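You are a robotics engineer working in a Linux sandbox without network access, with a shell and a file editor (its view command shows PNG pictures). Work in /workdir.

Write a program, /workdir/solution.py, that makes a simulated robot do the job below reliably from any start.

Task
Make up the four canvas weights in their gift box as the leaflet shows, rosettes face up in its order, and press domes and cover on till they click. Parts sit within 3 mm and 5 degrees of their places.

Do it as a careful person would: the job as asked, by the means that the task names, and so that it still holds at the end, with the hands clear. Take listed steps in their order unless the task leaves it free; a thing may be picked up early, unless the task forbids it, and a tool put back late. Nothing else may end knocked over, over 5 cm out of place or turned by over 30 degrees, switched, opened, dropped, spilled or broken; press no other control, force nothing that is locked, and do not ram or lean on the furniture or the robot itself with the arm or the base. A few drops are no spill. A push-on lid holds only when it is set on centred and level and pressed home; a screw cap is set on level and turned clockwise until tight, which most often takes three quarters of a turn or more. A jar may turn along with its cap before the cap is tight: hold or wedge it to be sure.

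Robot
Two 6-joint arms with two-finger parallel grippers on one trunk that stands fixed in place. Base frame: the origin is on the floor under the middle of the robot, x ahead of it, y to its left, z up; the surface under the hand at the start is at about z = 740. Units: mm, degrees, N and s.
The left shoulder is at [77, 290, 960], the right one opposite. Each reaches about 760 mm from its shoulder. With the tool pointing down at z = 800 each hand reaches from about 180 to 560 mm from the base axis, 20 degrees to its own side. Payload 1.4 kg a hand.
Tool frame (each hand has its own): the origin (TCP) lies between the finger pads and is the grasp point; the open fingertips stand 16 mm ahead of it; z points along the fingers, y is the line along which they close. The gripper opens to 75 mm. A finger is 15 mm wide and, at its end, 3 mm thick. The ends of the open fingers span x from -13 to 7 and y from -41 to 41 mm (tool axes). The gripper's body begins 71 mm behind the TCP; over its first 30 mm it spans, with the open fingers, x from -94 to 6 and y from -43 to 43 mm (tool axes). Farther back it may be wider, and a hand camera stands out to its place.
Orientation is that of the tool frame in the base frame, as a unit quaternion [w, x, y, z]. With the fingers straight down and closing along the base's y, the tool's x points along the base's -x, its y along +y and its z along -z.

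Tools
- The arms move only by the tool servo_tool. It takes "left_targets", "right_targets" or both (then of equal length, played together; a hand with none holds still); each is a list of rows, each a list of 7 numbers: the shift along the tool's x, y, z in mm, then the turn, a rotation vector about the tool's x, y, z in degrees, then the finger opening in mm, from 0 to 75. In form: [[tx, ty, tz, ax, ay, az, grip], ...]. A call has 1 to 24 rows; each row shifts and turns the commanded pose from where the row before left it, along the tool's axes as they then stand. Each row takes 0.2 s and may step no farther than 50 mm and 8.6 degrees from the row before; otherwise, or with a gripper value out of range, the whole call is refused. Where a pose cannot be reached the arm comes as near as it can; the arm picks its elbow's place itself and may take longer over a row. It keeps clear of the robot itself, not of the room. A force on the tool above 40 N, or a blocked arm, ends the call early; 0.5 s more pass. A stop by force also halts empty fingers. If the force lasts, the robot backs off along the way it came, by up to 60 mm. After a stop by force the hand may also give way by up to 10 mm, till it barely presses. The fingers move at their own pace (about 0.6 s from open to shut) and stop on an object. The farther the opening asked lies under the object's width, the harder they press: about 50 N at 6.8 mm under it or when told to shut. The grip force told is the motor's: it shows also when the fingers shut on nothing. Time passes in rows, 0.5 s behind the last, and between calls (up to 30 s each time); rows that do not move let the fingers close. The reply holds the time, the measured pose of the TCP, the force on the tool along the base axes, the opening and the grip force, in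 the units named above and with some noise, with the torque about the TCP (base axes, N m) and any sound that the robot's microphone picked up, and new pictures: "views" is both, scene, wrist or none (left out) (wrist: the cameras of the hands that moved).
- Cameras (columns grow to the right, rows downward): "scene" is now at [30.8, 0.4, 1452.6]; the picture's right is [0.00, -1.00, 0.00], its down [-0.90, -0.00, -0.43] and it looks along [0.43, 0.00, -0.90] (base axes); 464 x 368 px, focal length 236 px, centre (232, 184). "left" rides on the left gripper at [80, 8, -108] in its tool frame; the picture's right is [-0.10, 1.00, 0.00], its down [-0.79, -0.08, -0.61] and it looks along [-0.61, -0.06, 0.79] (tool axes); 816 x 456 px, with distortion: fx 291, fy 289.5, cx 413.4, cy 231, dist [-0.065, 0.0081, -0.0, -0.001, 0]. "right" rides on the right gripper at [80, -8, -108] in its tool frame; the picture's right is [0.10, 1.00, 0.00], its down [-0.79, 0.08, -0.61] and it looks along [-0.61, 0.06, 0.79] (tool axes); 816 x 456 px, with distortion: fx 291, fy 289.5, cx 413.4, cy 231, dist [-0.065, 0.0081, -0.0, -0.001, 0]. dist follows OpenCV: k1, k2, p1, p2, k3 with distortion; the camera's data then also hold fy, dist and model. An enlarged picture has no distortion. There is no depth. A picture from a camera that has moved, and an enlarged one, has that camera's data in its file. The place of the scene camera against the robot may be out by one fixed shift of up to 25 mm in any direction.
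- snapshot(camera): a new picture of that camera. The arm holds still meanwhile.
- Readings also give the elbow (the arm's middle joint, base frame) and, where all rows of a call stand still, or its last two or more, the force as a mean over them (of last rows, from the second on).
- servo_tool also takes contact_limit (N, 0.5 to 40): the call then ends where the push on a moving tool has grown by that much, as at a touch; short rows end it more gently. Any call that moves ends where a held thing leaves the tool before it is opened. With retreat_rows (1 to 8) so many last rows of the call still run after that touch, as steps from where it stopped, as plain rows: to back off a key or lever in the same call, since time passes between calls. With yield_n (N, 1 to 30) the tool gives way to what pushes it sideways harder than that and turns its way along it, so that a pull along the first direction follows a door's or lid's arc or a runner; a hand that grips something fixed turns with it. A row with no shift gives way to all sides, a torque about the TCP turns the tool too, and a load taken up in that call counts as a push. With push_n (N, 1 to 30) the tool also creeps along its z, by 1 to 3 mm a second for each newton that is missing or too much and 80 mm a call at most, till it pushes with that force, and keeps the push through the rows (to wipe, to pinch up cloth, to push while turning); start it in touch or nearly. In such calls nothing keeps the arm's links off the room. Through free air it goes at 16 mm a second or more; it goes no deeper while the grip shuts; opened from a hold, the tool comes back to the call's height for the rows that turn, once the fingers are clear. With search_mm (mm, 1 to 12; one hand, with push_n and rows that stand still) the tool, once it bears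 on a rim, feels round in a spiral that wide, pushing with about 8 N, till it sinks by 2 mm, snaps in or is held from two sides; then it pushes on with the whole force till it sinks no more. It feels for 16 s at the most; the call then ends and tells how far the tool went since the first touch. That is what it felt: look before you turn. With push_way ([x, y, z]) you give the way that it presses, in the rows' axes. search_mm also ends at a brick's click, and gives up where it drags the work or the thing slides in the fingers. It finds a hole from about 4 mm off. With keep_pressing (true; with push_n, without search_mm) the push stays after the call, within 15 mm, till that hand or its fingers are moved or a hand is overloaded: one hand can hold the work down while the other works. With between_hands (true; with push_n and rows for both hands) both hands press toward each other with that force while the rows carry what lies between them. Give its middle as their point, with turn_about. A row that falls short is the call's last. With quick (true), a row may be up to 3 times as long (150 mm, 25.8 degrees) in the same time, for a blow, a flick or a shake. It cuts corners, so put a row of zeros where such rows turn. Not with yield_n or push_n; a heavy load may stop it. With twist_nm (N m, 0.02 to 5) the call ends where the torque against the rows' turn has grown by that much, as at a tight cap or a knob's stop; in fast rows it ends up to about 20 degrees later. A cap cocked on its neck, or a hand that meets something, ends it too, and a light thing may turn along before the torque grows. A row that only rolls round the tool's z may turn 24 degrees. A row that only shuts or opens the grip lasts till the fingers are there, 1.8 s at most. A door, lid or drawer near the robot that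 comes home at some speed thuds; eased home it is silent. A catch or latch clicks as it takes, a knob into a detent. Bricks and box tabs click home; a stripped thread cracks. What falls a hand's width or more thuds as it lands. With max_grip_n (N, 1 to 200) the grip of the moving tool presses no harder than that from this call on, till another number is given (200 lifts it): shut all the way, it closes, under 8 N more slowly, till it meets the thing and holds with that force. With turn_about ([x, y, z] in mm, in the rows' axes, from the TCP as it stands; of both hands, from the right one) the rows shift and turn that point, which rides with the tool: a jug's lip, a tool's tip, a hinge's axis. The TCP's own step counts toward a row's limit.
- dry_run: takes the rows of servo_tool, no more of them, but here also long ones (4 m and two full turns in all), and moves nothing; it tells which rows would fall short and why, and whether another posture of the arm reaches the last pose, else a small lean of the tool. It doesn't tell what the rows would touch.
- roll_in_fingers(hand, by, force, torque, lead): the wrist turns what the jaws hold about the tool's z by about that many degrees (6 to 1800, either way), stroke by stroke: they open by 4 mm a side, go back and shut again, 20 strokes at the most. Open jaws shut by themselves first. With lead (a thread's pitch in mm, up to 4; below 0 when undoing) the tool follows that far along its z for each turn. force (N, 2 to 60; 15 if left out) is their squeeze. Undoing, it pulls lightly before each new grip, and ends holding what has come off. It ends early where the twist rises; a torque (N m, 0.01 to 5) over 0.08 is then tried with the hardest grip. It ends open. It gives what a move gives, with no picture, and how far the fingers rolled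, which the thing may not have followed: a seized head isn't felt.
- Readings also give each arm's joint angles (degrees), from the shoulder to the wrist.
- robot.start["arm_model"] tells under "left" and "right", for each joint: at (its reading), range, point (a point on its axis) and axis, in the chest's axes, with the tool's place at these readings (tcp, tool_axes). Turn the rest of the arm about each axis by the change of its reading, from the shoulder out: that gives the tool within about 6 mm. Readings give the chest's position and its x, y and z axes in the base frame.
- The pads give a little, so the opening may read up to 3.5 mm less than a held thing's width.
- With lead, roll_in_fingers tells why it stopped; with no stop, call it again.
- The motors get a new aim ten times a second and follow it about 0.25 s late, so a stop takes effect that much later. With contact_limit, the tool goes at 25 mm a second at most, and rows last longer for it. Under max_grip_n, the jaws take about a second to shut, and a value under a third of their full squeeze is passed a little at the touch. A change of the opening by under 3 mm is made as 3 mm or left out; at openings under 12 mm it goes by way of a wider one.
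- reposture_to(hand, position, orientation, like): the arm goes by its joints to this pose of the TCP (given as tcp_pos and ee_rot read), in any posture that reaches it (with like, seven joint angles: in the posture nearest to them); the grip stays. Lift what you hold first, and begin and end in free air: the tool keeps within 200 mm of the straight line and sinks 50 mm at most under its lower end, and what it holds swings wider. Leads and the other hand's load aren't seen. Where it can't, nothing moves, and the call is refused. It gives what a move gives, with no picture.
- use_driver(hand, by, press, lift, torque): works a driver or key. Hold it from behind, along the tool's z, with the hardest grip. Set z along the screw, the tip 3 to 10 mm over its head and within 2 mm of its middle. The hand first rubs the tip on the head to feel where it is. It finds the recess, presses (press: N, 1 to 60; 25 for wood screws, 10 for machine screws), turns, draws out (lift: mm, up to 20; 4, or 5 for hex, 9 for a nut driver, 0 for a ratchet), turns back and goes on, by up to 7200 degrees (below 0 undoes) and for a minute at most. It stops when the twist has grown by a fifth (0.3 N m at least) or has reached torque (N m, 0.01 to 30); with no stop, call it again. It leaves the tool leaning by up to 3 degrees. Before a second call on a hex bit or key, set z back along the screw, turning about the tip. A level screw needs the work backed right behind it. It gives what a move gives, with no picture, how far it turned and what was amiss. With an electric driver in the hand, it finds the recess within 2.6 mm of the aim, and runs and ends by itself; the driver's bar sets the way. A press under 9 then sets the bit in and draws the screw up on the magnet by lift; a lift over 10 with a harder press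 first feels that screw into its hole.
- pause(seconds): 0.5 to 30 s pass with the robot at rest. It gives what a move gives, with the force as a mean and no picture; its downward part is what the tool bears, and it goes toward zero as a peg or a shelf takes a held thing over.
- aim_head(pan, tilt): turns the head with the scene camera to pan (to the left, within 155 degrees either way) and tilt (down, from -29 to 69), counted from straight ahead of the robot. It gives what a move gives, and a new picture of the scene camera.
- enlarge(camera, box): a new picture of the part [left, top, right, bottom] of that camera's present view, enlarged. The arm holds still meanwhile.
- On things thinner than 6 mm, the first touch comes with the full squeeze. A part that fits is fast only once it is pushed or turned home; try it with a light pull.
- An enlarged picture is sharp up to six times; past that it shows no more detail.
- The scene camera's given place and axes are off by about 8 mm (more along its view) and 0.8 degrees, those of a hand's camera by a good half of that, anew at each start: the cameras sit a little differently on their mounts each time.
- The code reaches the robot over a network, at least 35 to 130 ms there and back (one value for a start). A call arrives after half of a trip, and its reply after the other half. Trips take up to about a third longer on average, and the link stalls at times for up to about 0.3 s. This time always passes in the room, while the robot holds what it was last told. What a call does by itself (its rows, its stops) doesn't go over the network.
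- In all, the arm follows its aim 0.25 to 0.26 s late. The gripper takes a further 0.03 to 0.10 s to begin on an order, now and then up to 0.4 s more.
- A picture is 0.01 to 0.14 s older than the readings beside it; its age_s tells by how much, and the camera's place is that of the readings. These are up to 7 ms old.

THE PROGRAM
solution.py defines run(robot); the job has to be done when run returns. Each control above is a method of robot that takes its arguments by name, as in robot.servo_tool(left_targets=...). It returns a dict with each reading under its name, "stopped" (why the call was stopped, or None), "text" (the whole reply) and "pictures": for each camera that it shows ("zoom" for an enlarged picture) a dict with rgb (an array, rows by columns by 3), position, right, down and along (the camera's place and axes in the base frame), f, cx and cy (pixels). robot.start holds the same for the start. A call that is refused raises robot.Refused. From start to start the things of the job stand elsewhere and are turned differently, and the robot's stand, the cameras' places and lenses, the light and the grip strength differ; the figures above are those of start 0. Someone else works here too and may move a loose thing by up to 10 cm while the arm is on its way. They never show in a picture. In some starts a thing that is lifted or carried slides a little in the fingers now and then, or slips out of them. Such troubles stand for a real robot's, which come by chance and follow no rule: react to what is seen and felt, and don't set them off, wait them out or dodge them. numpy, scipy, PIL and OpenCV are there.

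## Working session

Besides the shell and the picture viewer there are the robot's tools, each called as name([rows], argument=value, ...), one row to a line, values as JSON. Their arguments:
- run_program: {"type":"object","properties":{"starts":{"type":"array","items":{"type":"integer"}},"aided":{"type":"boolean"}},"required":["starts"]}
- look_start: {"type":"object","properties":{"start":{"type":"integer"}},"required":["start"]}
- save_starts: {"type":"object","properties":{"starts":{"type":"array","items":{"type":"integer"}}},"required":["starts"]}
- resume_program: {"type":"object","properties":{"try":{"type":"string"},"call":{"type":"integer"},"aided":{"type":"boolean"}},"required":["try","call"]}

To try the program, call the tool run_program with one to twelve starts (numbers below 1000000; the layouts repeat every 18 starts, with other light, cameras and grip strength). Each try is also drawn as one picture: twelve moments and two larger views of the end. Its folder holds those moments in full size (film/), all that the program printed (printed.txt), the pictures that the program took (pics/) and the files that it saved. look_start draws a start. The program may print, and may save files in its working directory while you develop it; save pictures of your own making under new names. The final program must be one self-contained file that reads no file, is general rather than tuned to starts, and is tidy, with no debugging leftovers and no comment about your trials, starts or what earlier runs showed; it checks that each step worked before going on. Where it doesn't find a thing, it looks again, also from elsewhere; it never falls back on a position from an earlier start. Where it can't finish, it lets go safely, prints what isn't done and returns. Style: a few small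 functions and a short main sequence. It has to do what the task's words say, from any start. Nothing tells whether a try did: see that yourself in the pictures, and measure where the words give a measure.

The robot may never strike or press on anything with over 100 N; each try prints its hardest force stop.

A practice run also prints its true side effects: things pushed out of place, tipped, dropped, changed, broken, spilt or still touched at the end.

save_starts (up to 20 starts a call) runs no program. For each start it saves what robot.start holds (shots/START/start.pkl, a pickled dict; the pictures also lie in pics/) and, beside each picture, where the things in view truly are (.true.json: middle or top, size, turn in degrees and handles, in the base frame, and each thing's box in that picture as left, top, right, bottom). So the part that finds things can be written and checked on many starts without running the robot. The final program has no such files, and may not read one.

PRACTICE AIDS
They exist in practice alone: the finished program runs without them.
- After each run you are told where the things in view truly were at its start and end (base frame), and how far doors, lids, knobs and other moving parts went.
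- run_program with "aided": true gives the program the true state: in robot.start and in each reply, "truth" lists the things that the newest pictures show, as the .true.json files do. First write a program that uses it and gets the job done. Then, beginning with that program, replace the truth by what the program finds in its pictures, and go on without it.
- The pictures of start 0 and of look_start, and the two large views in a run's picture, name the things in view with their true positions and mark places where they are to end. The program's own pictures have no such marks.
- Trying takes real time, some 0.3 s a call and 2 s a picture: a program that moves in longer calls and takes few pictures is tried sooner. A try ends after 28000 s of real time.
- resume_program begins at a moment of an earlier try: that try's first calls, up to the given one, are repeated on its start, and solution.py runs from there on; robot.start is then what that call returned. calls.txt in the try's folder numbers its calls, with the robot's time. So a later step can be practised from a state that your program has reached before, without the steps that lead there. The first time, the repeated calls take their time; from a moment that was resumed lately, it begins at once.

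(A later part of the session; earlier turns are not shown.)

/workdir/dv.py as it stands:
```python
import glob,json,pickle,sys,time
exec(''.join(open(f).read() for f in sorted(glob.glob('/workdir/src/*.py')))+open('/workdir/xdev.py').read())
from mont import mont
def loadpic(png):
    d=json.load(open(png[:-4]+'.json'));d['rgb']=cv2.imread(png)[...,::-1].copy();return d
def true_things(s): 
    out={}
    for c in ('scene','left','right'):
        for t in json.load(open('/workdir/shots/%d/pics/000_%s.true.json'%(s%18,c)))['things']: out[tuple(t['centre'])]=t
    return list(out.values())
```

```bash
cd /workdir && cat m_pas.py; cat lg2.sh; cat st.sh; ls runs | tail -40; ./lg2.sh 043_start66 '== cover' 0 40 260
```

```text
from dv import *
import re,io,contextlib
want=sys.argv[1]
for d in sorted(sum([glob.glob('runs/%s*'%a) for a in sys.argv[2:]],[])):
    name=None;placed=[];cur=None;res=[]
    for l in open(d+'/log.txt'):
        m=re.search(r'== (\w+) (-?\d+)',l)
        if m:
            if cur and cur!=(m[1],int(m[2])): placed.append(cur)
            name=m[1];pk=int(m[2]);cur=(name,pk)
        r=re.findall(r'RES \[([^\]]*)\] ([\d.]+) ([\d.]+)',l)
        n=int(l.split('|')[0])+1;f=d+'/v%03d_res.pkl'%n
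        if r and name and (name==want or want=='disc' and name in COLOURS) and float(r[0][2])>.5 and glob.glob(f) and not('36' in d and n>73):
            v,T,_=loadview(f);B=T[1];K=KINDS[name]
            shape=joined([(BOX,np.eye(4))]+[(KINDS[a].shape,pose((x,0,KINDS[a].seat))) for a,x in placed])
            B,sb=match(v,shape,B@variations((4,4,3,0,0,1),1),(3,3,2,.4,.4,1),[(K.shape,B@pose((pk,0,K.seat)))],count=2)
            seat=B@pose((pk,0,K.seat));t=time.time()
            with contextlib.redirect_stdout(io.StringIO()) as o: T=part_at_seat(v,name,seat,[(shape,B)])
            a=None if T is None else inv(seat)@T
            ok=a is not None and norm(a[:2,3])<2.5 and a[2,3]<K.proud and lean_of(a)<K.lean
            res.append('%d:%s'%(n,'ok' if ok else 'None' if a is None else str(twist(a)[:5].round(0).astype(int))))
    print(d[5:],' '.join(res),flush=True)
#!/bin/bash
# lg2.sh run pattern before after [width]
grep -m1 -B$3 -A$4 -E "$2" runs/$1/log.txt | sed 's/crept=[0-9.]* //g; s/stopped in row [0-9]* (\w* hand)//g; s/the commanded pose is now the measured one//g' | cut -c1-${5:-260}
#!/bin/bash
# per-run summary
for d in runs/$1_start*; do echo "--- $d $(tail -1 $d/printed.txt | cut -c1-150)"; grep -oE "TROUBLE.*|BLOCKED|REFUSED.*|SEARCH|rub |heard=[a-z]*|== down|== cover|stopped=.{0,60}" $d/log.txt | sort | uniq -c | tr -s ' ' | tr '\n' ';'; echo; done
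033_start51
034_start48
035_start36
035_start38
035_start39
035_start40
035_start42
035_start43
035_start44
035_start45
036_start36
037_start36
038_start36
039_start46
039_start47
039_start49
039_start50
039_start52
039_start53
039_start56
039_start57
040_start49
041_start49
042_start49
043_start54
043_start55
043_start58
043_start59
043_start60
043_start61
043_start62
043_start63
043_start66
043_start67
043_start69
043_start70
044_start62
045_start62
046_start62
047_start49
111| == cover left 7.68 [0.0 1.4 21.7 3.4 158.9 19.5]
111| head=0.89 by=[2.6 0.9 -4.1 0.0 0.0 -0.6] sup=0.78
112| sup=0.80
113| sup=0.74
114| miss=[-0.0 -0.4 -2.0 0.1 0.1 -0.2] w=63.70
116| box=0.63 moved=[1.6 -2.2 -0.2] held=[0.5 0.6 1.0 0.3 0.4 0.1] sup=0.76 rel 46 [-3.2 -0.1 48.1 0.3 -0.7 0.1] [2.2 -1.3 -1.0]
118| box=0.64 moved=[-0.2 0.1 -0.2] held=[0.1 -0.0 0.0 -0.1 0.0 -0.0] sup=0.73 rel 46 [-0.6 0.2 44.8 0.6 -2.1 0.1] [1.7 -0.9 -0.9]
120| held=[0.6 0.0 0.3 0.2 -0.6 -0.2] sup=0.68 rel 12 [1.3 -0.2 11.7 0.3 -0.4 -0.2] [-0.9 1.6 -0.8]
122| held=[-0.1 -0.0 0.0 0.1 -0.0 -0.1] sup=0.65 rel 12 [0.0 0.1 12.2 0.5 -0.0 -0.1] [0.6 0.0 -1.2]
124| held=[0.7 -0.1 -0.2 -0.3 0.2 0.3] sup=0.59 rel 1 [0.6 0.8 2.0 -0.7 -0.1 0.3] [-0.7 0.8 5.7]
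124| box=0.72 moved=[-0.2 0.9 -1.3] RES [-1.5 -0.9 2.1 -1.2 -0.1 0.2] 0.67 RES [-5.3 -2.8 6.7 -4.4 -0.1 0.3] 0.76
125| == cover left 0.17 [0.0 0.0 22.9 0.0 180.0 0.0]
125| head=0.77 by=[0.6 0.6 -2.3 0.0 -0.0 -0.6] sup=0.63
126| sup=0.69
127| sup=0.65
128| miss=[1.2 -0.6 0.4 0.3 0.0 0.1] w=60.50
128| stopped=: the held thing left the tool;  stopped in row 4 (left ha=the held thing left the tool;  TROUBLE the left arm stopped: : the held thing left the tool; 
128| TROUBLE the box is not in sight
128| TROUBLE the box is not in sight
128| TROUBLE the box is not in sight
128| TROUBLE the box is not in sight
128| TROUBLE the box is not in sight
128| TROUBLE the box is not in sight
128| TROUBLE the box is not in sight
128| TROUBLE the box is not in sight
128| TROUBLE the box is not in sight
128| TROUBLE the box is not in sight
128| TROUBLE the box is not in sight
128| TROUBLE the box is not in sight
```

```bash
cd /workdir && ./lg2.sh 043_start58 '== cover' 0 30 220 | head -50; echo; ./lg2.sh 043_start61 '== cover' 0 40 220 | head -60
```

```text
123| == cover left 9.57 [0.0 -0.9 22.4 -0.0 179.7 -11.0]
123| head=0.86 by=[2.0 -1.1 -3.9 0.0 -0.0 -1.5] sup=0.60
124| sup=0.57
125| sup=0.70
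126| miss=[2.1 -0.6 3.1 0.9 0.3 -1.1] w=61.10
128| box=0.80 moved=[2.4 0.4 -2.6] held=[0.5 -0.4 -1.0 -0.4 0.1 0.1] sup=0.71 rel 46 [-0.6 2.9 47.1 -0.2 -0.4 0.1] [0.7 -0.9 0.8]
130| box=0.72 moved=[0.8 0.2 0.2] held=[-0.2 -0.1 1.3 0.5 0.7 0.2] sup=0.72 rel 46 [-0.9 -0.6 47.6 -0.2 -0.6 0.3] [-2.6 1.9 -1.0]
132| held=[-0.5 0.0 -2.0 0.8 0.8 -0.3] sup=0.58 rel 12 [-1.1 -5.7 11.2 -6.7 -0.8 0.4] [-1.6 0.4 -0.5]
134| held=[-1.0 -0.0 -0.8 0.2 -0.2 -0.2] sup=0.58 rel 12 [-1.0 -0.1 10.3 0.5 -0.2 -0.1] [-1.3 -1.0 -0.7]
136| held=[0.5 0.1 0.3 0.9 0.7 0.1] sup=0.57 rel 1 [0.3 -0.8 1.3 0.5 0.8 -0.1] [0.9 0.1 0.1]
136| box=0.71 moved=[-4.1 -3.5 1.0] RES [3.7 0.1 0.2 0.2 1.2 -0.0] 0.74
137| == cover left 3.03 [0.0 0.9 22.4 0.0 179.7 11.0]
137| head=0.73 by=[4.5 -2.2 -1.6 -0.0 -0.0 -1.3] sup=0.71
138| sup=0.61
139| sup=0.51
140| miss=[-0.3 1.3 -2.6 -0.4 -0.1 0.1] w=61.10
142| box=0.63 moved=[5.4 6.6 -3.1] held=[0.3 -0.0 4.6 -0.1 2.5 0.1] sup=0.60 rel 46 [6.6 -5.7 52.2 -0.3 1.8 -0.4] [3.1 -0.7 -0.4]
144| box=0.62 moved=[0.8 2.4 0.7] held=[-0.1 0.2 0.9 1.4 0.1 0.1] sup=0.65 rel 46 [2.3 -0.7 46.1 1.0 -0.5 -0.1] [0.7 -0.7 -0.9]
146| held=[-1.3 0.5 0.3 0.8 0.2 -0.0] sup=0.55 rel 12 [-1.7 0.8 11.3 0.7 0.9 0.1] [-1.7 0.3 -0.5]
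148| held=[-1.6 0.0 0.1 -0.1 0.0 -0.0] sup=0.58 rel 12 [-2.1 0.2 11.8 0.4 0.6 -0.0] [-2.3 0.8 -0.4]
150| held=[-0.0 0.1 0.6 0.0 -0.4 0.2] sup=0.63 rel 12 [0.0 -0.3 12.2 0.2 -0.4 0.2] [1.2 -1.2 -1.3]
152| held=[-0.3 0.5 0.3 0.3 0.2 0.2] sup=0.62 rel 1 [-0.2 -0.4 2.7 -0.1 0.4 0.0] [0.4 -0.8 4.7]
152| box=0.65 moved=[-5.6 -8.4 1.4] RES [2.2 0.0 -0.2 0.9 0.0 0.0] 0.74
153| 8 13.40 11 16.90 heard=snap 14 17.60 [-0.9 2.8 -0.8]

120| == cover left 7.41 [0.0 -0.9 22.4 -1.7 -159.7 9.8]
120| head=0.85 by=[-2.0 -0.4 1.2 0.0 -0.0 0.4] sup=0.73
121| sup=0.67
122| sup=0.57
123| miss=[-1.3 -3.0 -3.6 0.2 -0.9 0.2] w=61.20
125| box=0.69 moved=[0.4 -5.0 2.2] held=[-0.0 -2.5 5.0 -0.0 -1.0 -0.5] sup=0.73 rel 46 [4.6 -1.6 47.9 -0.6 -1.3 -0.4] [1.4 -0.8 -1.6]
127| box=0.70 moved=[0.2 0.3 0.1] held=[-0.6 0.0 0.3 -0.2 0.2 -0.1] sup=0.67 rel 46 [-1.0 1.6 45.3 -0.5 0.6 -0.2] [1.6 -0.3 -0.5]
129| held=[-1.0 0.2 0.6 -0.2 -0.6 0.2] sup=0.67 rel 12 [-1.2 0.5 12.9 0.1 0.2 0.0] [-2.2 0.2 -1.3]
131| held=[0.1 0.1 0.4 0.1 -0.4 0.4] sup=0.67 rel 12 [0.2 -0.0 12.1 0.0 -0.8 0.3] [-0.6 0.4 -0.3]
133| held=[-0.6 0.4 0.2 0.1 -0.2 0.1] sup=0.58 rel 1 [-2.1 1.8 4.5 -0.0 1.4 -0.2] [1.7 0.2 4.9]
135| held=[0.8 0.6 -1.0 2.0 -1.1 0.2] sup=0.64 rel 12 [0.9 0.8 12.6 3.0 -2.5 0.1] [1.0 -0.5 -0.7]
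137| held=[0.1 0.0 0.0 0.1 -0.1 -0.0] sup=0.68 rel 12 [0.9 0.6 12.7 2.9 -2.5 -0.1] [1.3 -0.8 -1.0]
139| held=[0.0 0.1 0.7 0.5 -0.3 0.2] sup=0.59 rel 1 [-1.0 3.0 6.0 0.3 1.0 -0.1] [1.5 0.6 3.6]
141| held=[-0.5 0.3 -0.1 0.3 -0.2 -0.1] sup=0.63 rel 12 [-0.7 2.2 11.3 1.5 -1.4 -0.2] [-1.8 0.0 -2.1]
143| held=[-0.5 0.1 -0.5 0.3 -0.1 -0.0] sup=0.61 rel 12 [-0.8 1.8 10.7 1.8 -1.8 -0.1] [-0.4 -0.1 -2.0]
145| held=[-0.1 -0.0 -0.0 -0.0 0.0 0.0] sup=0.61 rel 12 [-0.8 1.8 10.7 1.8 -1.8 -0.1] [-0.4 -0.1 -2.0]
147| held=[0.0 -0.0 -0.0 -0.0 0.0 -0.0] sup=0.60 rel 12 [-0.8 1.7 10.6 1.7 -1.7 -0.1] [-0.4 -0.1 -2.0]
149| held=[0.0 -0.4 0.5 -0.8 -0.3 0.2] sup=0.58 rel 1 [-0.8 2.3 5.3 -0.4 0.9 -0.1] [-2.0 -0.3 6.8]
149| TROUBLE the cover does not go down on the box
149| BOX=[-0.4 3.9 -1.1] head=0.81 by=[3.6 1.1 -1.0 -0.0 -0.0 0.6] map co564,58
149| == cover left 7.29 [0.0 -0.9 22.4 -0.9 -169.7 10.4]
149| head=0.81 by=[3.6 1.1 -1.0 -0.0 -0.0 0.6] sup=0.24
150| TROUBLE the cover part is not where it was
150| BOX=[-0.3 3.9 -1.2] head=0.81 by=[3.6 1.1 -1.0 -0.0 -0.0 0.6] map co544,152
150| == cover left 4.89 [0.0 0.0 22.9 -0.0 -170.0 -0.0]
150| head=0.80 by=[3.6 1.1 -1.0 -0.0 -0.0 0.6] sup=0.78
151| sup=0.73
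152| sup=0.64
153| miss=[0.2 -0.8 -0.3 -0.4 -0.3 -0.2] w=59.40
155| box=0.69 moved=[-0.8 0.9 0.2] held=[-0.7 -1.8 0.3 0.5 0.0 -0.0] sup=0.70 rel 46 [-1.0 -2.7 47.6 0.3 -0.3 -0.1] [2.3 -0.4 -0.7]
157| box=0.71 moved=[0.3 0.3 -0.3] held=[0.5 -0.1 0.6 -0.1 -0.3 0.1] sup=0.73 rel 46 [0.2 0.3 47.2 0.8 -0.7 -0.0] [-1.2 0.4 -1.9]
159| held=[0.5 -0.1 0.1 -0.1 0.3 -0.1] sup=0.66 rel 12 [0.8 0.4 10.8 -0.1 -0.0 -0.0] [-1.6 0.5 -1.2]
161| held=[0.2 -0.2 0.6 -0.2 0.5 -0.5] sup=0.59 rel 1 [-0.5 0.1 3.8 -0.3 0.4 -0.5] [0.6 0.3 3.0]
163| held=[0.2 0.4 -0.0 0.3 0.1 0.2] sup=0.63 rel 12 [0.0 -0.3 12.6 -0.2 -0.1 0.3] [1.3 0.9 0.8]
165| held=[-0.5 -0.0 0.9 0.0 0.4 0.1] sup=0.60 rel 1 [-3.0 -0.8 9.9 -0.3 1.0 -0.1] [-0.4 0.4 5.8]
167| held=[0.6 -0.4 -0.0 -0.0 0.7 -0.2] sup=0.61 rel 12 [-0.9 0.1 10.0 0.5 1.3 0.1] [-1.3 -0.5 1.6]
169| held=[0.6 -0.0 -0.4 0.1 0.2 -0.1] sup=0.63 rel 1 [-1.5 -0.3 9.1 0.3 1.6 0.1] [0.9 0.4 4.3]
169| TROUBLE the cover does not go down on the box
169| BOX=[-0.7 2.6 -1.5] head=0.78 by=[2.3 1.1 -0.8 -0.0 0.0 1.1] map co544,148
169| == cover left 5.01 [0.0 0.0 22.9 0.0 160.0 0.0]
169| head=0.78 by=[2.3 1.1 -0.9 -0.0 0.0 1.1] sup=0.73
```

```bash
cd /workdir && cat exp27.py; echo ------; ls exp2[5-9].py; cat exp26.py | head -60; tail -30 runs/046_start62/log.txt | cut -c1-400; tail -20 runs/045_start62/log.txt | cut -c1-400
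```

```text
def run(robot):
    job=restore(robot,CK);table=job.table
    for a in job.arms: a.take(robot.start);a.command=a.read;a.opening=75
    job.arms[0].anchor(job.arms[0].read);job.arms[1].anchor(job.arms[1].read)
    table.loose=[p for p in table.loose if p.name!='slug']
    for x in POCKETS:
        if x<pocket: table.placed.append(Part('slug',table.seat('slug',x)))
    plan=table.access(job.arms,Part('slug',pose(table.over_seat('slug',pocket))));arm=job.use(plan.arm)
    for remedy in REM+['']:
        arm.opening=75
        def hand(p): return hand_pose(p,plan.azimuth,plan.tilt)
        seat=table.box@table.seat('slug',pocket);A=hand(apply(seat,UP*36));arm.travel(A,A[2,3])
        T=inspect(table,arm,'slug',pocket);seat=table.box@table.seat('slug',pocket)
        print('state',twist(inv(seat)@T),lean_of(inv(seat)@T),'tilt',plan.tilt,'next',remedy)
        if T is None or lean_of(inv(seat)@T)<9 or not remedy: break
        out=-heading(azimuth_of(T[:3,2]))
        at,down,side=remedy
        goal=hand(apply(T,UP*12)+at*out+UP*((at+4)*0.32))
        arm.grip(0,10);arm.settle(raised(goal,5),(1.5,2));arm.settle(raised(goal,0.5),(0.8,1));show(arm.look(around(seat[:3,3],35,0,25)),[],"touch");print(" touch",arm.tip[:3,3]-goal[:3,3],arm.force,out)
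        for a in (0.4,0.7,1,0.3):
            arm.lean_on([goal]*2,max(4,down*a),a*side*out);a==1 and show(arm.look(around(seat[:3,3],35,0,25)),[],"press");d=arm.tip[:3,3]-goal[:3,3];print('  a',a,np.array([d@out,d@np.cross(UP,out),d[2]]),np.array([-arm.force@out,arm.force[2]]))
        arm.lean_on([goal]*2,2);arm.glide(raised(goal,25),step=8)
------
exp25.py
exp26.py
exp27.py
exp28.py
def run(robot):
    import re,time
    robot.start['pictures'].update(left=None,right=None);a=Arm(robot,'left');Arm(robot,'right').park();a.travel(hand_pose((380,150,860),-20,0),860)
    rng=np.random.default_rng(1);out=[];t0=time.time()
    while len(out)<700:
        roll=rng.uniform(-110,110);tilt=rng.choice([0,0,10,-12,20,-24,28,35,41]);z=rng.choice([745,765,800,820])
        end=np.array([rng.uniform(60,260),rng.uniform(-300,480),z]);d=heading(rng.uniform(-40,40))
        if rng.random()<0.25: end=np.array([rng.uniform(200,330),rng.uniform(-400,-100),z]);d=heading(rng.uniform(20,90))
        P=[];Q=[];q=None
        for s in np.arange(19,-1,-1)*11:
            p=end+d*s;T=hand_pose(p,azimuth_of(p-a.pivots[0])+roll,tilt)
            q,miss=a.joints_for(T,a.guess(T))
            room=min((q-a.limits[:,0]).min(),(a.limits[:,1]-q).min())
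            if miss>0.3 or room<3 or q[2]<22:
                if P: break
                continue
            P.append(T);Q.append(q)
        if len(P)<6: continue
        way=[a.tip_at(q) for q in np.linspace(a.q,Q[0],5)[1:-1]]
        rows=[];c=a.command
        for T in way+P:
            T=T@inv(TIP);rows.append([*map(float,twist(inv(c)@T)),66.]);c=T
        try: r=robot.dry_run(left_targets=rows)
        except robot.Refused as e: print(e);continue
        out.append((P,Q,r.get('left hand would fall short')))
        if len(out)%50==0: pickle.dump(out,open('dry.pkl','wb'))
    pickle.dump(out,open('dry.pkl','wb'));pickle.dump({k:v for k,v in a.__dict__.items() if k not in('robot','reply')},open('arm.pkl','wb'))
0| crept=0.59 box=0.81 moved=[-1.0 -0.5 -0.3] RES [-1.0 -1.2 0.0 1.3 0.0] 0.52 1.00 RES [1.9 0.3 5.2 2.9 -18.9] 0.80 1.00
3| crept=0.64 crept=0.78 crept=0.95 box=0.71 moved=[0.4 -0.3 -0.3] RES [-0.3 -0.8 0.2 3.5 -0.8] 0.50 1.00 RES [0.6 1.8 5.4 13.6 -9.7] 1.00 1.00
0| crept=0.85 box=0.81 moved=[-1.0 -0.4 -0.5] RES [-0.9 -1.2 0.0 1.3 0.0] 0.47 1.00 RES [1.9 0.3 5.2 3.0 -18.9] 0.82 1.00
3| crept=0.95 crept=0.80 crept=0.54 box=0.78 moved=[0.5 0.4 -0.0] RES [-0.3 -0.8 0.2 2.9 -0.6] 0.40 0.99 RES [0.7 1.7 5.4 14.1 -9.8] 0.97 1.00
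6| crept=1.00 crept=0.78 crept=0.86 box=0.71 moved=[-0.3 -0.1 0.1] RES [-0.3 -0.6 0.1 2.3 -0.6] 0.45 0.99 RES [0.9 2.0 5.4 13.9 -10.6] 1.00 1.00
9| crept=0.50 crept=0.67 crept=0.72 box=0.69 moved=[1.1 2.2 -0.2] RES [-0.3 -0.6 0.1 2.6 -0.9] 0.45 1.00 RES [0.8 1.9 5.4 13.7 -10.7] 0.98 1.00
12| crept=1.06 crept=0.50 crept=0.55 box=0.72 moved=[-0.7 -2.4 -0.3] RES [-0.4 -0.8 0.2 3.0 -1.0] 0.43 1.00 RES [0.5 1.8 5.4 14.3 -9.8] 0.95 1.00
```

```bash
cd /workdir && for r in 54 67; do grep -n -E "RES" runs/043_start$r/log.txt | sed 's/crept=[0-9.]* //g' | cut -c1-260 | sed -n 9,20p; done; python3 m_pas.py disc 043 039
```

```text
59:64| box=0.76 moved=[1.5 -0.5 0.4] RES [-0.6 0.3 1.9 -1.1 -2.8] 0.91 0.99
64:69| box=0.67 moved=[-1.4 1.4 -0.9] RES [-1.0 0.7 3.0 0.1 -2.4] 1.00 1.00
66:70| box=0.69 moved=[0.4 0.1 0.7] RES [-0.8 0.5 2.8 -0.3 -3.2] 1.00 0.99
68:71| box=0.70 moved=[-0.6 0.1 -0.0] RES [-0.8 0.5 2.7 -0.4 -2.7] 1.00 1.00
74:77| box=0.62 moved=[-0.1 0.0 -0.1] RES [0.9 0.7 1.9 0.2 0.6] 1.00 1.00
81:85| box=0.79 moved=[1.1 -1.0 -0.7] RES [0.4 -0.3 -0.1 -0.4 0.1] 0.97 1.00
87:91| box=0.80 moved=[-0.3 0.4 -0.9] RES [1.3 -1.3 -0.6 -0.3 0.1] 0.95 1.00
94:98| box=0.81 moved=[0.4 0.0 0.5] RES [-0.2 0.0 0.3 -0.2 -0.5] 0.83 0.97
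101:104| box=0.70 moved=[-0.0 1.3 -1.1] RES [0.2 0.2 0.8 -0.1 -0.5] 0.81 0.94 RES [0.1 0.3 1.1 0.1 -0.4] 0.82 0.94
108:110| box=0.72 moved=[1.9 0.3 0.8] RES [-0.3 0.1 0.8 -0.1 1.2] 0.77 0.94 RES [-0.2 0.1 0.9 -0.1 1.1] 0.77 0.94
116:117| box=0.66 moved=[1.9 0.9 0.6] RES [0.4 0.4 1.8 -0.2 0.9] 0.73 0.95 RES [0.5 0.4 1.9 -0.2 0.9] 0.73 0.95
127:129| box=0.63 moved=[-0.7 -0.5 -1.0] RES [-0.5 0.7 1.9 0.4 1.0 -0.2] 0.59 RES [-0.1 -1.0 2.4 -1.7 -0.7 0.0] 0.74 RES [7.6 1.1 4.8 0.4 -0.7 -0.0] 0.70
60:66| box=0.81 moved=[0.5 0.4 0.6] RES [0.9 -0.6 2.1 1.3 0.6] 1.00 1.00
65:71| box=0.67 moved=[1.8 0.3 -1.0] RES [0.3 -0.3 -0.2 0.6 0.7] 1.00 1.00
72:78| box=0.77 moved=[0.1 -0.7 -0.8] RES [1.0 -0.6 2.5 0.4 1.4] 1.00 1.00
74:79| box=0.78 moved=[-0.1 1.3 1.2] RES [1.0 -0.6 2.4 0.5 1.3] 1.00 1.00
76:80| box=0.78 moved=[-0.1 -0.4 -0.2] RES [0.6 0.0 0.8 2.5 0.4] 0.84 1.00
82:87| box=0.81 moved=[2.5 -0.5 0.7] RES [0.1 0.1 0.3 1.5 -0.9] 0.99 1.00
88:93| box=0.76 moved=[1.5 1.4 0.4] RES [0.2 0.1 0.3 -0.3 -0.1] 0.81 0.95
97:99| box=0.75 moved=[1.0 0.0 -0.1] RES [0.5 -1.2 0.9 -0.1 -0.5] 0.90 0.97
039_start46 75:ok 81:ok 90:ok 98:ok
039_start47 69:ok 74:ok 82:ok 89:ok
039_start49 
039_start50 77:ok 83:ok 94:ok 102:ok
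039_start52 
039_start53 70:ok 75:ok 81:ok 88:ok
039_start56 73:ok 81:ok 88:ok 96:ok
039_start57 
043_start54 65:ok 70:[-1  1  2  0 -2] 71:[-1  1  3  0 -3] 72:[-1  1  2  0 -2] 78:ok 86:ok 92:[ 2 -2 -1  0  0]
043_start55 71:ok 78:ok 86:ok 94:ok
043_start58 66:ok 76:ok 83:ok 92:ok
043_start59 73:ok 80:ok 86:ok 95:ok
043_start60 80:ok 87:ok 97:ok 103:ok
043_start61 69:ok 75:ok 86:ok 93:ok
043_start62 
043_start63 74:ok 82:ok 90:ok 99:ok
043_start66 69:ok 74:ok 80:ok 87:ok
043_start67 67:ok 72:ok 79:ok 80:ok 81:ok 88:ok
043_start69 72:ok 79:ok 86:ok 92:ok
043_start70 73:ok 81:ok 88:ok 95:ok
```

```bash
cd /workdir && for r in 044 045 046; do cat runs/${r}_start62/printed.txt | cut -c1-200 | head -40; done; grep -h -E "heard=snap" runs/043_start5[459]/log.txt | sed 's/crept=[0-9.]* //g' | cut -c1-200; cat x_cfg.py
```

```text
state [  1.9   0.3   5.2   3.  -18.9   0.2] 19.122330506062426 tilt 0 next (5, 5, 5)
 touch [-4.7  1.1 -1.1] [0.  1.  6.6] [-0.1  1.  -0. ]
  a 0.4 [ 7.6  5.1 -2.8] [2.4 5. ]
  a 0.7 [ 8.2  5.7 -2.9] [2.6 5.3]
  a 1 [ 9.   6.  -3.2] [3.6 7. ]
  a 0.3 [ 7.5  5.  -2.7] [-0.2  5.6]
state [  0.9   1.5   5.4  11.9 -13.3  -0.9] 17.839026247905633 tilt 0 next (5, 12, 4)
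 touch [-4.2  0.9 -1.1] [-0.8  0.2  6.2] [-0.6  0.8 -0. ]
  a 0.4 [ 8.5  2.4 -3.9] [2.4 6.5]
  a 0.7 [10.2  3.4 -4.9] [ 3.4 10.5]
  a 1 [11.3  4.2 -5.7] [ 2.1 12.6]
  a 0.3 [ 9.1  2.7 -3.9] [0.5 7.4]
state [  1.3   1.6   5.2  13.3 -12.1   0.1] 17.9627110908394 tilt 0 next (0, 5, -5)
 touch [-1.8  1.5 -0.6] [ 1.  -0.2  7.2] [-0.7  0.7 -0. ]
  a 0.4 [-0.2  2.  -0.2] [-1.4  4.6]
  a 0.7 [-16.2   0.7  -3. ] [-0.6 -0.6]
  a 1 [-22.7   0.5  -3.5] [-2.   0.2]
  a 0.3 [-17.4   0.4  -6. ] [3.5 4.4]
state [  0.9   1.9   5.4  13.2 -11.3  -0.8] 17.433511987098488 tilt 0 next (5, 20, 0)
 touch [-3.4  1.3 -3.8] [1.3 0.1 3.9] [-0.7  0.7 -0. ]
  a 0.4 [ 4.2  0.6 -4.7] [0.8 9.9]
  a 0.7 [ 4.5  2.  -6.4] [ 0.8 16.5]
  a 1 [ 5.2  1.6 -7.5] [-0.9 20.9]
  a 0.3 [ 3.9  1.2 -4.6] [-0.1  9.1]
state [ 0.5  1.7  5.4 14.2 -9.7 -0.9] 17.191978654723727 tilt 0 next 
state [  1.9   0.3   5.2   3.  -18.9   0.2] 19.14694748242119 tilt 0 next (5, 5, 5)
 touch [-3.6  0.3 -0.2] [-0.4  0.2  6.4] [-0.1  1.  -0. ]
  a 0.4 [ 3.3  2.7 -0.7] [0.8 6.3]
  a 0.7 [10.   2.9 -3.3] [2.  3.9]
  a 1 [10.7  3.9 -3.2] [3.6 6.6]
  a 0.3 [ 8.5  2.8 -3.9] [-0.1  6. ]
state [ 0.7  1.7  5.4 14.1 -9.8 -1. ] 17.194117507292958 tilt 0 next (5, 12, 4)
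 touch [-3.3  2.4 -1.4] [0.2 0.2 4. ] [-0.8  0.6 -0. ]
  a 0.4 [ 7.9 -0.3 -4. ] [2.5 5.7]
  a 0.7 [ 8.8  0.2 -5.2] [1.5 9.1]
  a 1 [ 9.8  1.3 -5.6] [ 3.  13.5]
  a 0.3 [ 7.6 -0.3 -4.3] [0.6 6.3]
state [  0.9   2.    5.4  13.9 -10.6  -0.9] 17.490768477610704 tilt 0 next (0, 5, -5)
 touch [-2.5  1.2 -0.1] [2.6 0.7 8.3] [-0.7  0.7 -0. ]
  a 0.4 [ 0.3  2.4 -0.4] [-0.9  6.3]
  a 0.7 [-13.7   0.9  -1.8] [-2.   1.2]
  a 1 [-21.2   1.2  -5.1] [-1.7  0.2]
  a 0.3 [-18.5  -0.2  -5.9] [1.5 1.2]
state [  0.8   1.9   5.4  13.7 -10.7  -0.9] 17.369312996585524 tilt 0 next (5, 20, 0)
 touch [-4.2  2.2 -3.5] [0.8 0.3 6.4] [-0.7  0.7 -0. ]
  a 0.4 [ 4.2  0.9 -4.8] [ 1.8 10.2]
  a 0.7 [ 5.   0.9 -6.4] [-1.3 15.3]
  a 1 [ 5.9  1.1 -7.3] [ 0.3 20.8]
  a 0.3 [ 4.3  0.8 -4.5] [0.9 8.2]
state [ 0.5  1.8  5.4 14.3 -9.8 -1. ] 17.338793250815545 tilt 0 next 
state [  1.9   0.3   5.2   2.9 -18.9   0.2] 19.101423388856155 tilt 0 next (7, 12, 0)
 touch [-0.4 -0.2  0.6] [ 1.  -1.2  0.8] [-0.1  1.  -0. ]
  a 0.4 [-0.4  0.7 -1.6] [0.2 5.7]
  a 0.7 [ 0.3  1.1 -2.5] [0.  9.9]
  a 1 [ 0.2  1.7 -3.9] [-0.3 13. ]
  a 0.3 [-0.5  0.6 -2.6] [1.1 6.4]
state [ 0.6  1.8  5.4 13.6 -9.7 -0.7] 16.72313058718037 tilt 0 next (7, 26, 0)
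 touch [-0.3  0.4 -0.2] [ 2.2 -0.9  0.8] [-0.8  0.6 -0. ]
  a 0.4 [ 0.5  1.7 -3.7] [-1.7 11.3]
  a 0.7 [ 1.5  0.8 -5.4] [ 0.5 19.8]
Traceback (most recent call last):
  File "solution.py", line 1693, in run
    arm.lean_on([goal]*2,max(4,down*a),a*side*out);a==1 and show(arm.look(around(seat[:3,3],35,0,25)),[],"press");d=arm.tip[:3,3]-goal[:3,3];print('  a',a,np.array([d@out,d@np.cross(UP,out),d[2]]),np.
    ~~~~~~~~~~~^^^^^^^^^^^^^^^^^^^^^^^^^^^^^^^^^^^
  File "solution.py", line 540, in lean_on
    self.play(postures)
    ~~~~~~~~~^^^^^^^^^^
  File "solution.py", line 458, in play
    raise Trouble(f"the {self.side} arm stopped: {reason}")
<run_path>.Trouble: the left arm stopped: stopped in row 2 (left hand): the force on the tool passed its limit at 53 N (the readings are from after the stop); the commanded pose is now the measured on
99| 8 10.70 11 13.90 14 15.90 heard=snap 17 20.80 [-3.6 -2.2 -4.3]
105| 8 12.30 11 13.30 14 16.40 heard=snap 17 20.00 [-1.9 -1.4 -4.5]
111| 8 9.60 11 14.30 14 15.90 heard=snap 17 20.00 [-4.7 3.6 -4.9]
118| 8 10.90 11 13.90 heard=snap 14 17.30 [-2.4 0.9 -4.2]
130| heard=snap [-1.6 2.0 -0.9]
100| 8 11.50 heard=snap 11 15.10 [-1.1 1.8 -2.3]
106| 8 12.90 11 15.50 heard=snap 14 20.00 [-3.6 -2.9 -2.5]
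112| 8 10.10 11 13.80 14 17.20 heard=snap 17 21.10 [-4.2 -2.1 -6.0]
119| 8 11.50 11 12.70 14 16.40 heard=snap 17 20.10 [-2.9 -3.3 -5.7]
135| 8 12.50 11 15.40 14 19.30 heard=snap 17 21.80 [-5.0 -1.7 -1.9]
102| 8 10.80 11 14.80 14 16.10 heard=snap 17 20.30 [-4.3 0.1 -4.9]
109| 8 12.00 11 15.00 heard=snap 14 17.90 [-5.6 -2.1 -2.8]
116| 8 9.20 11 14.50 heard=snap 14 16.50 [-3.9 1.7 -3.0]
123| 8 10.00 11 12.80 heard=snap 14 16.20 [-2.6 0.4 -3.2]
137| heard=snap [-2.0 0.3 -0.7]
CK='/workdir/runs/043_start62/ck0268_shells.pkl';pocket=84;REM=[(7,12,0),(7,26,0),(7,20,4),(7,20,-4)]
```

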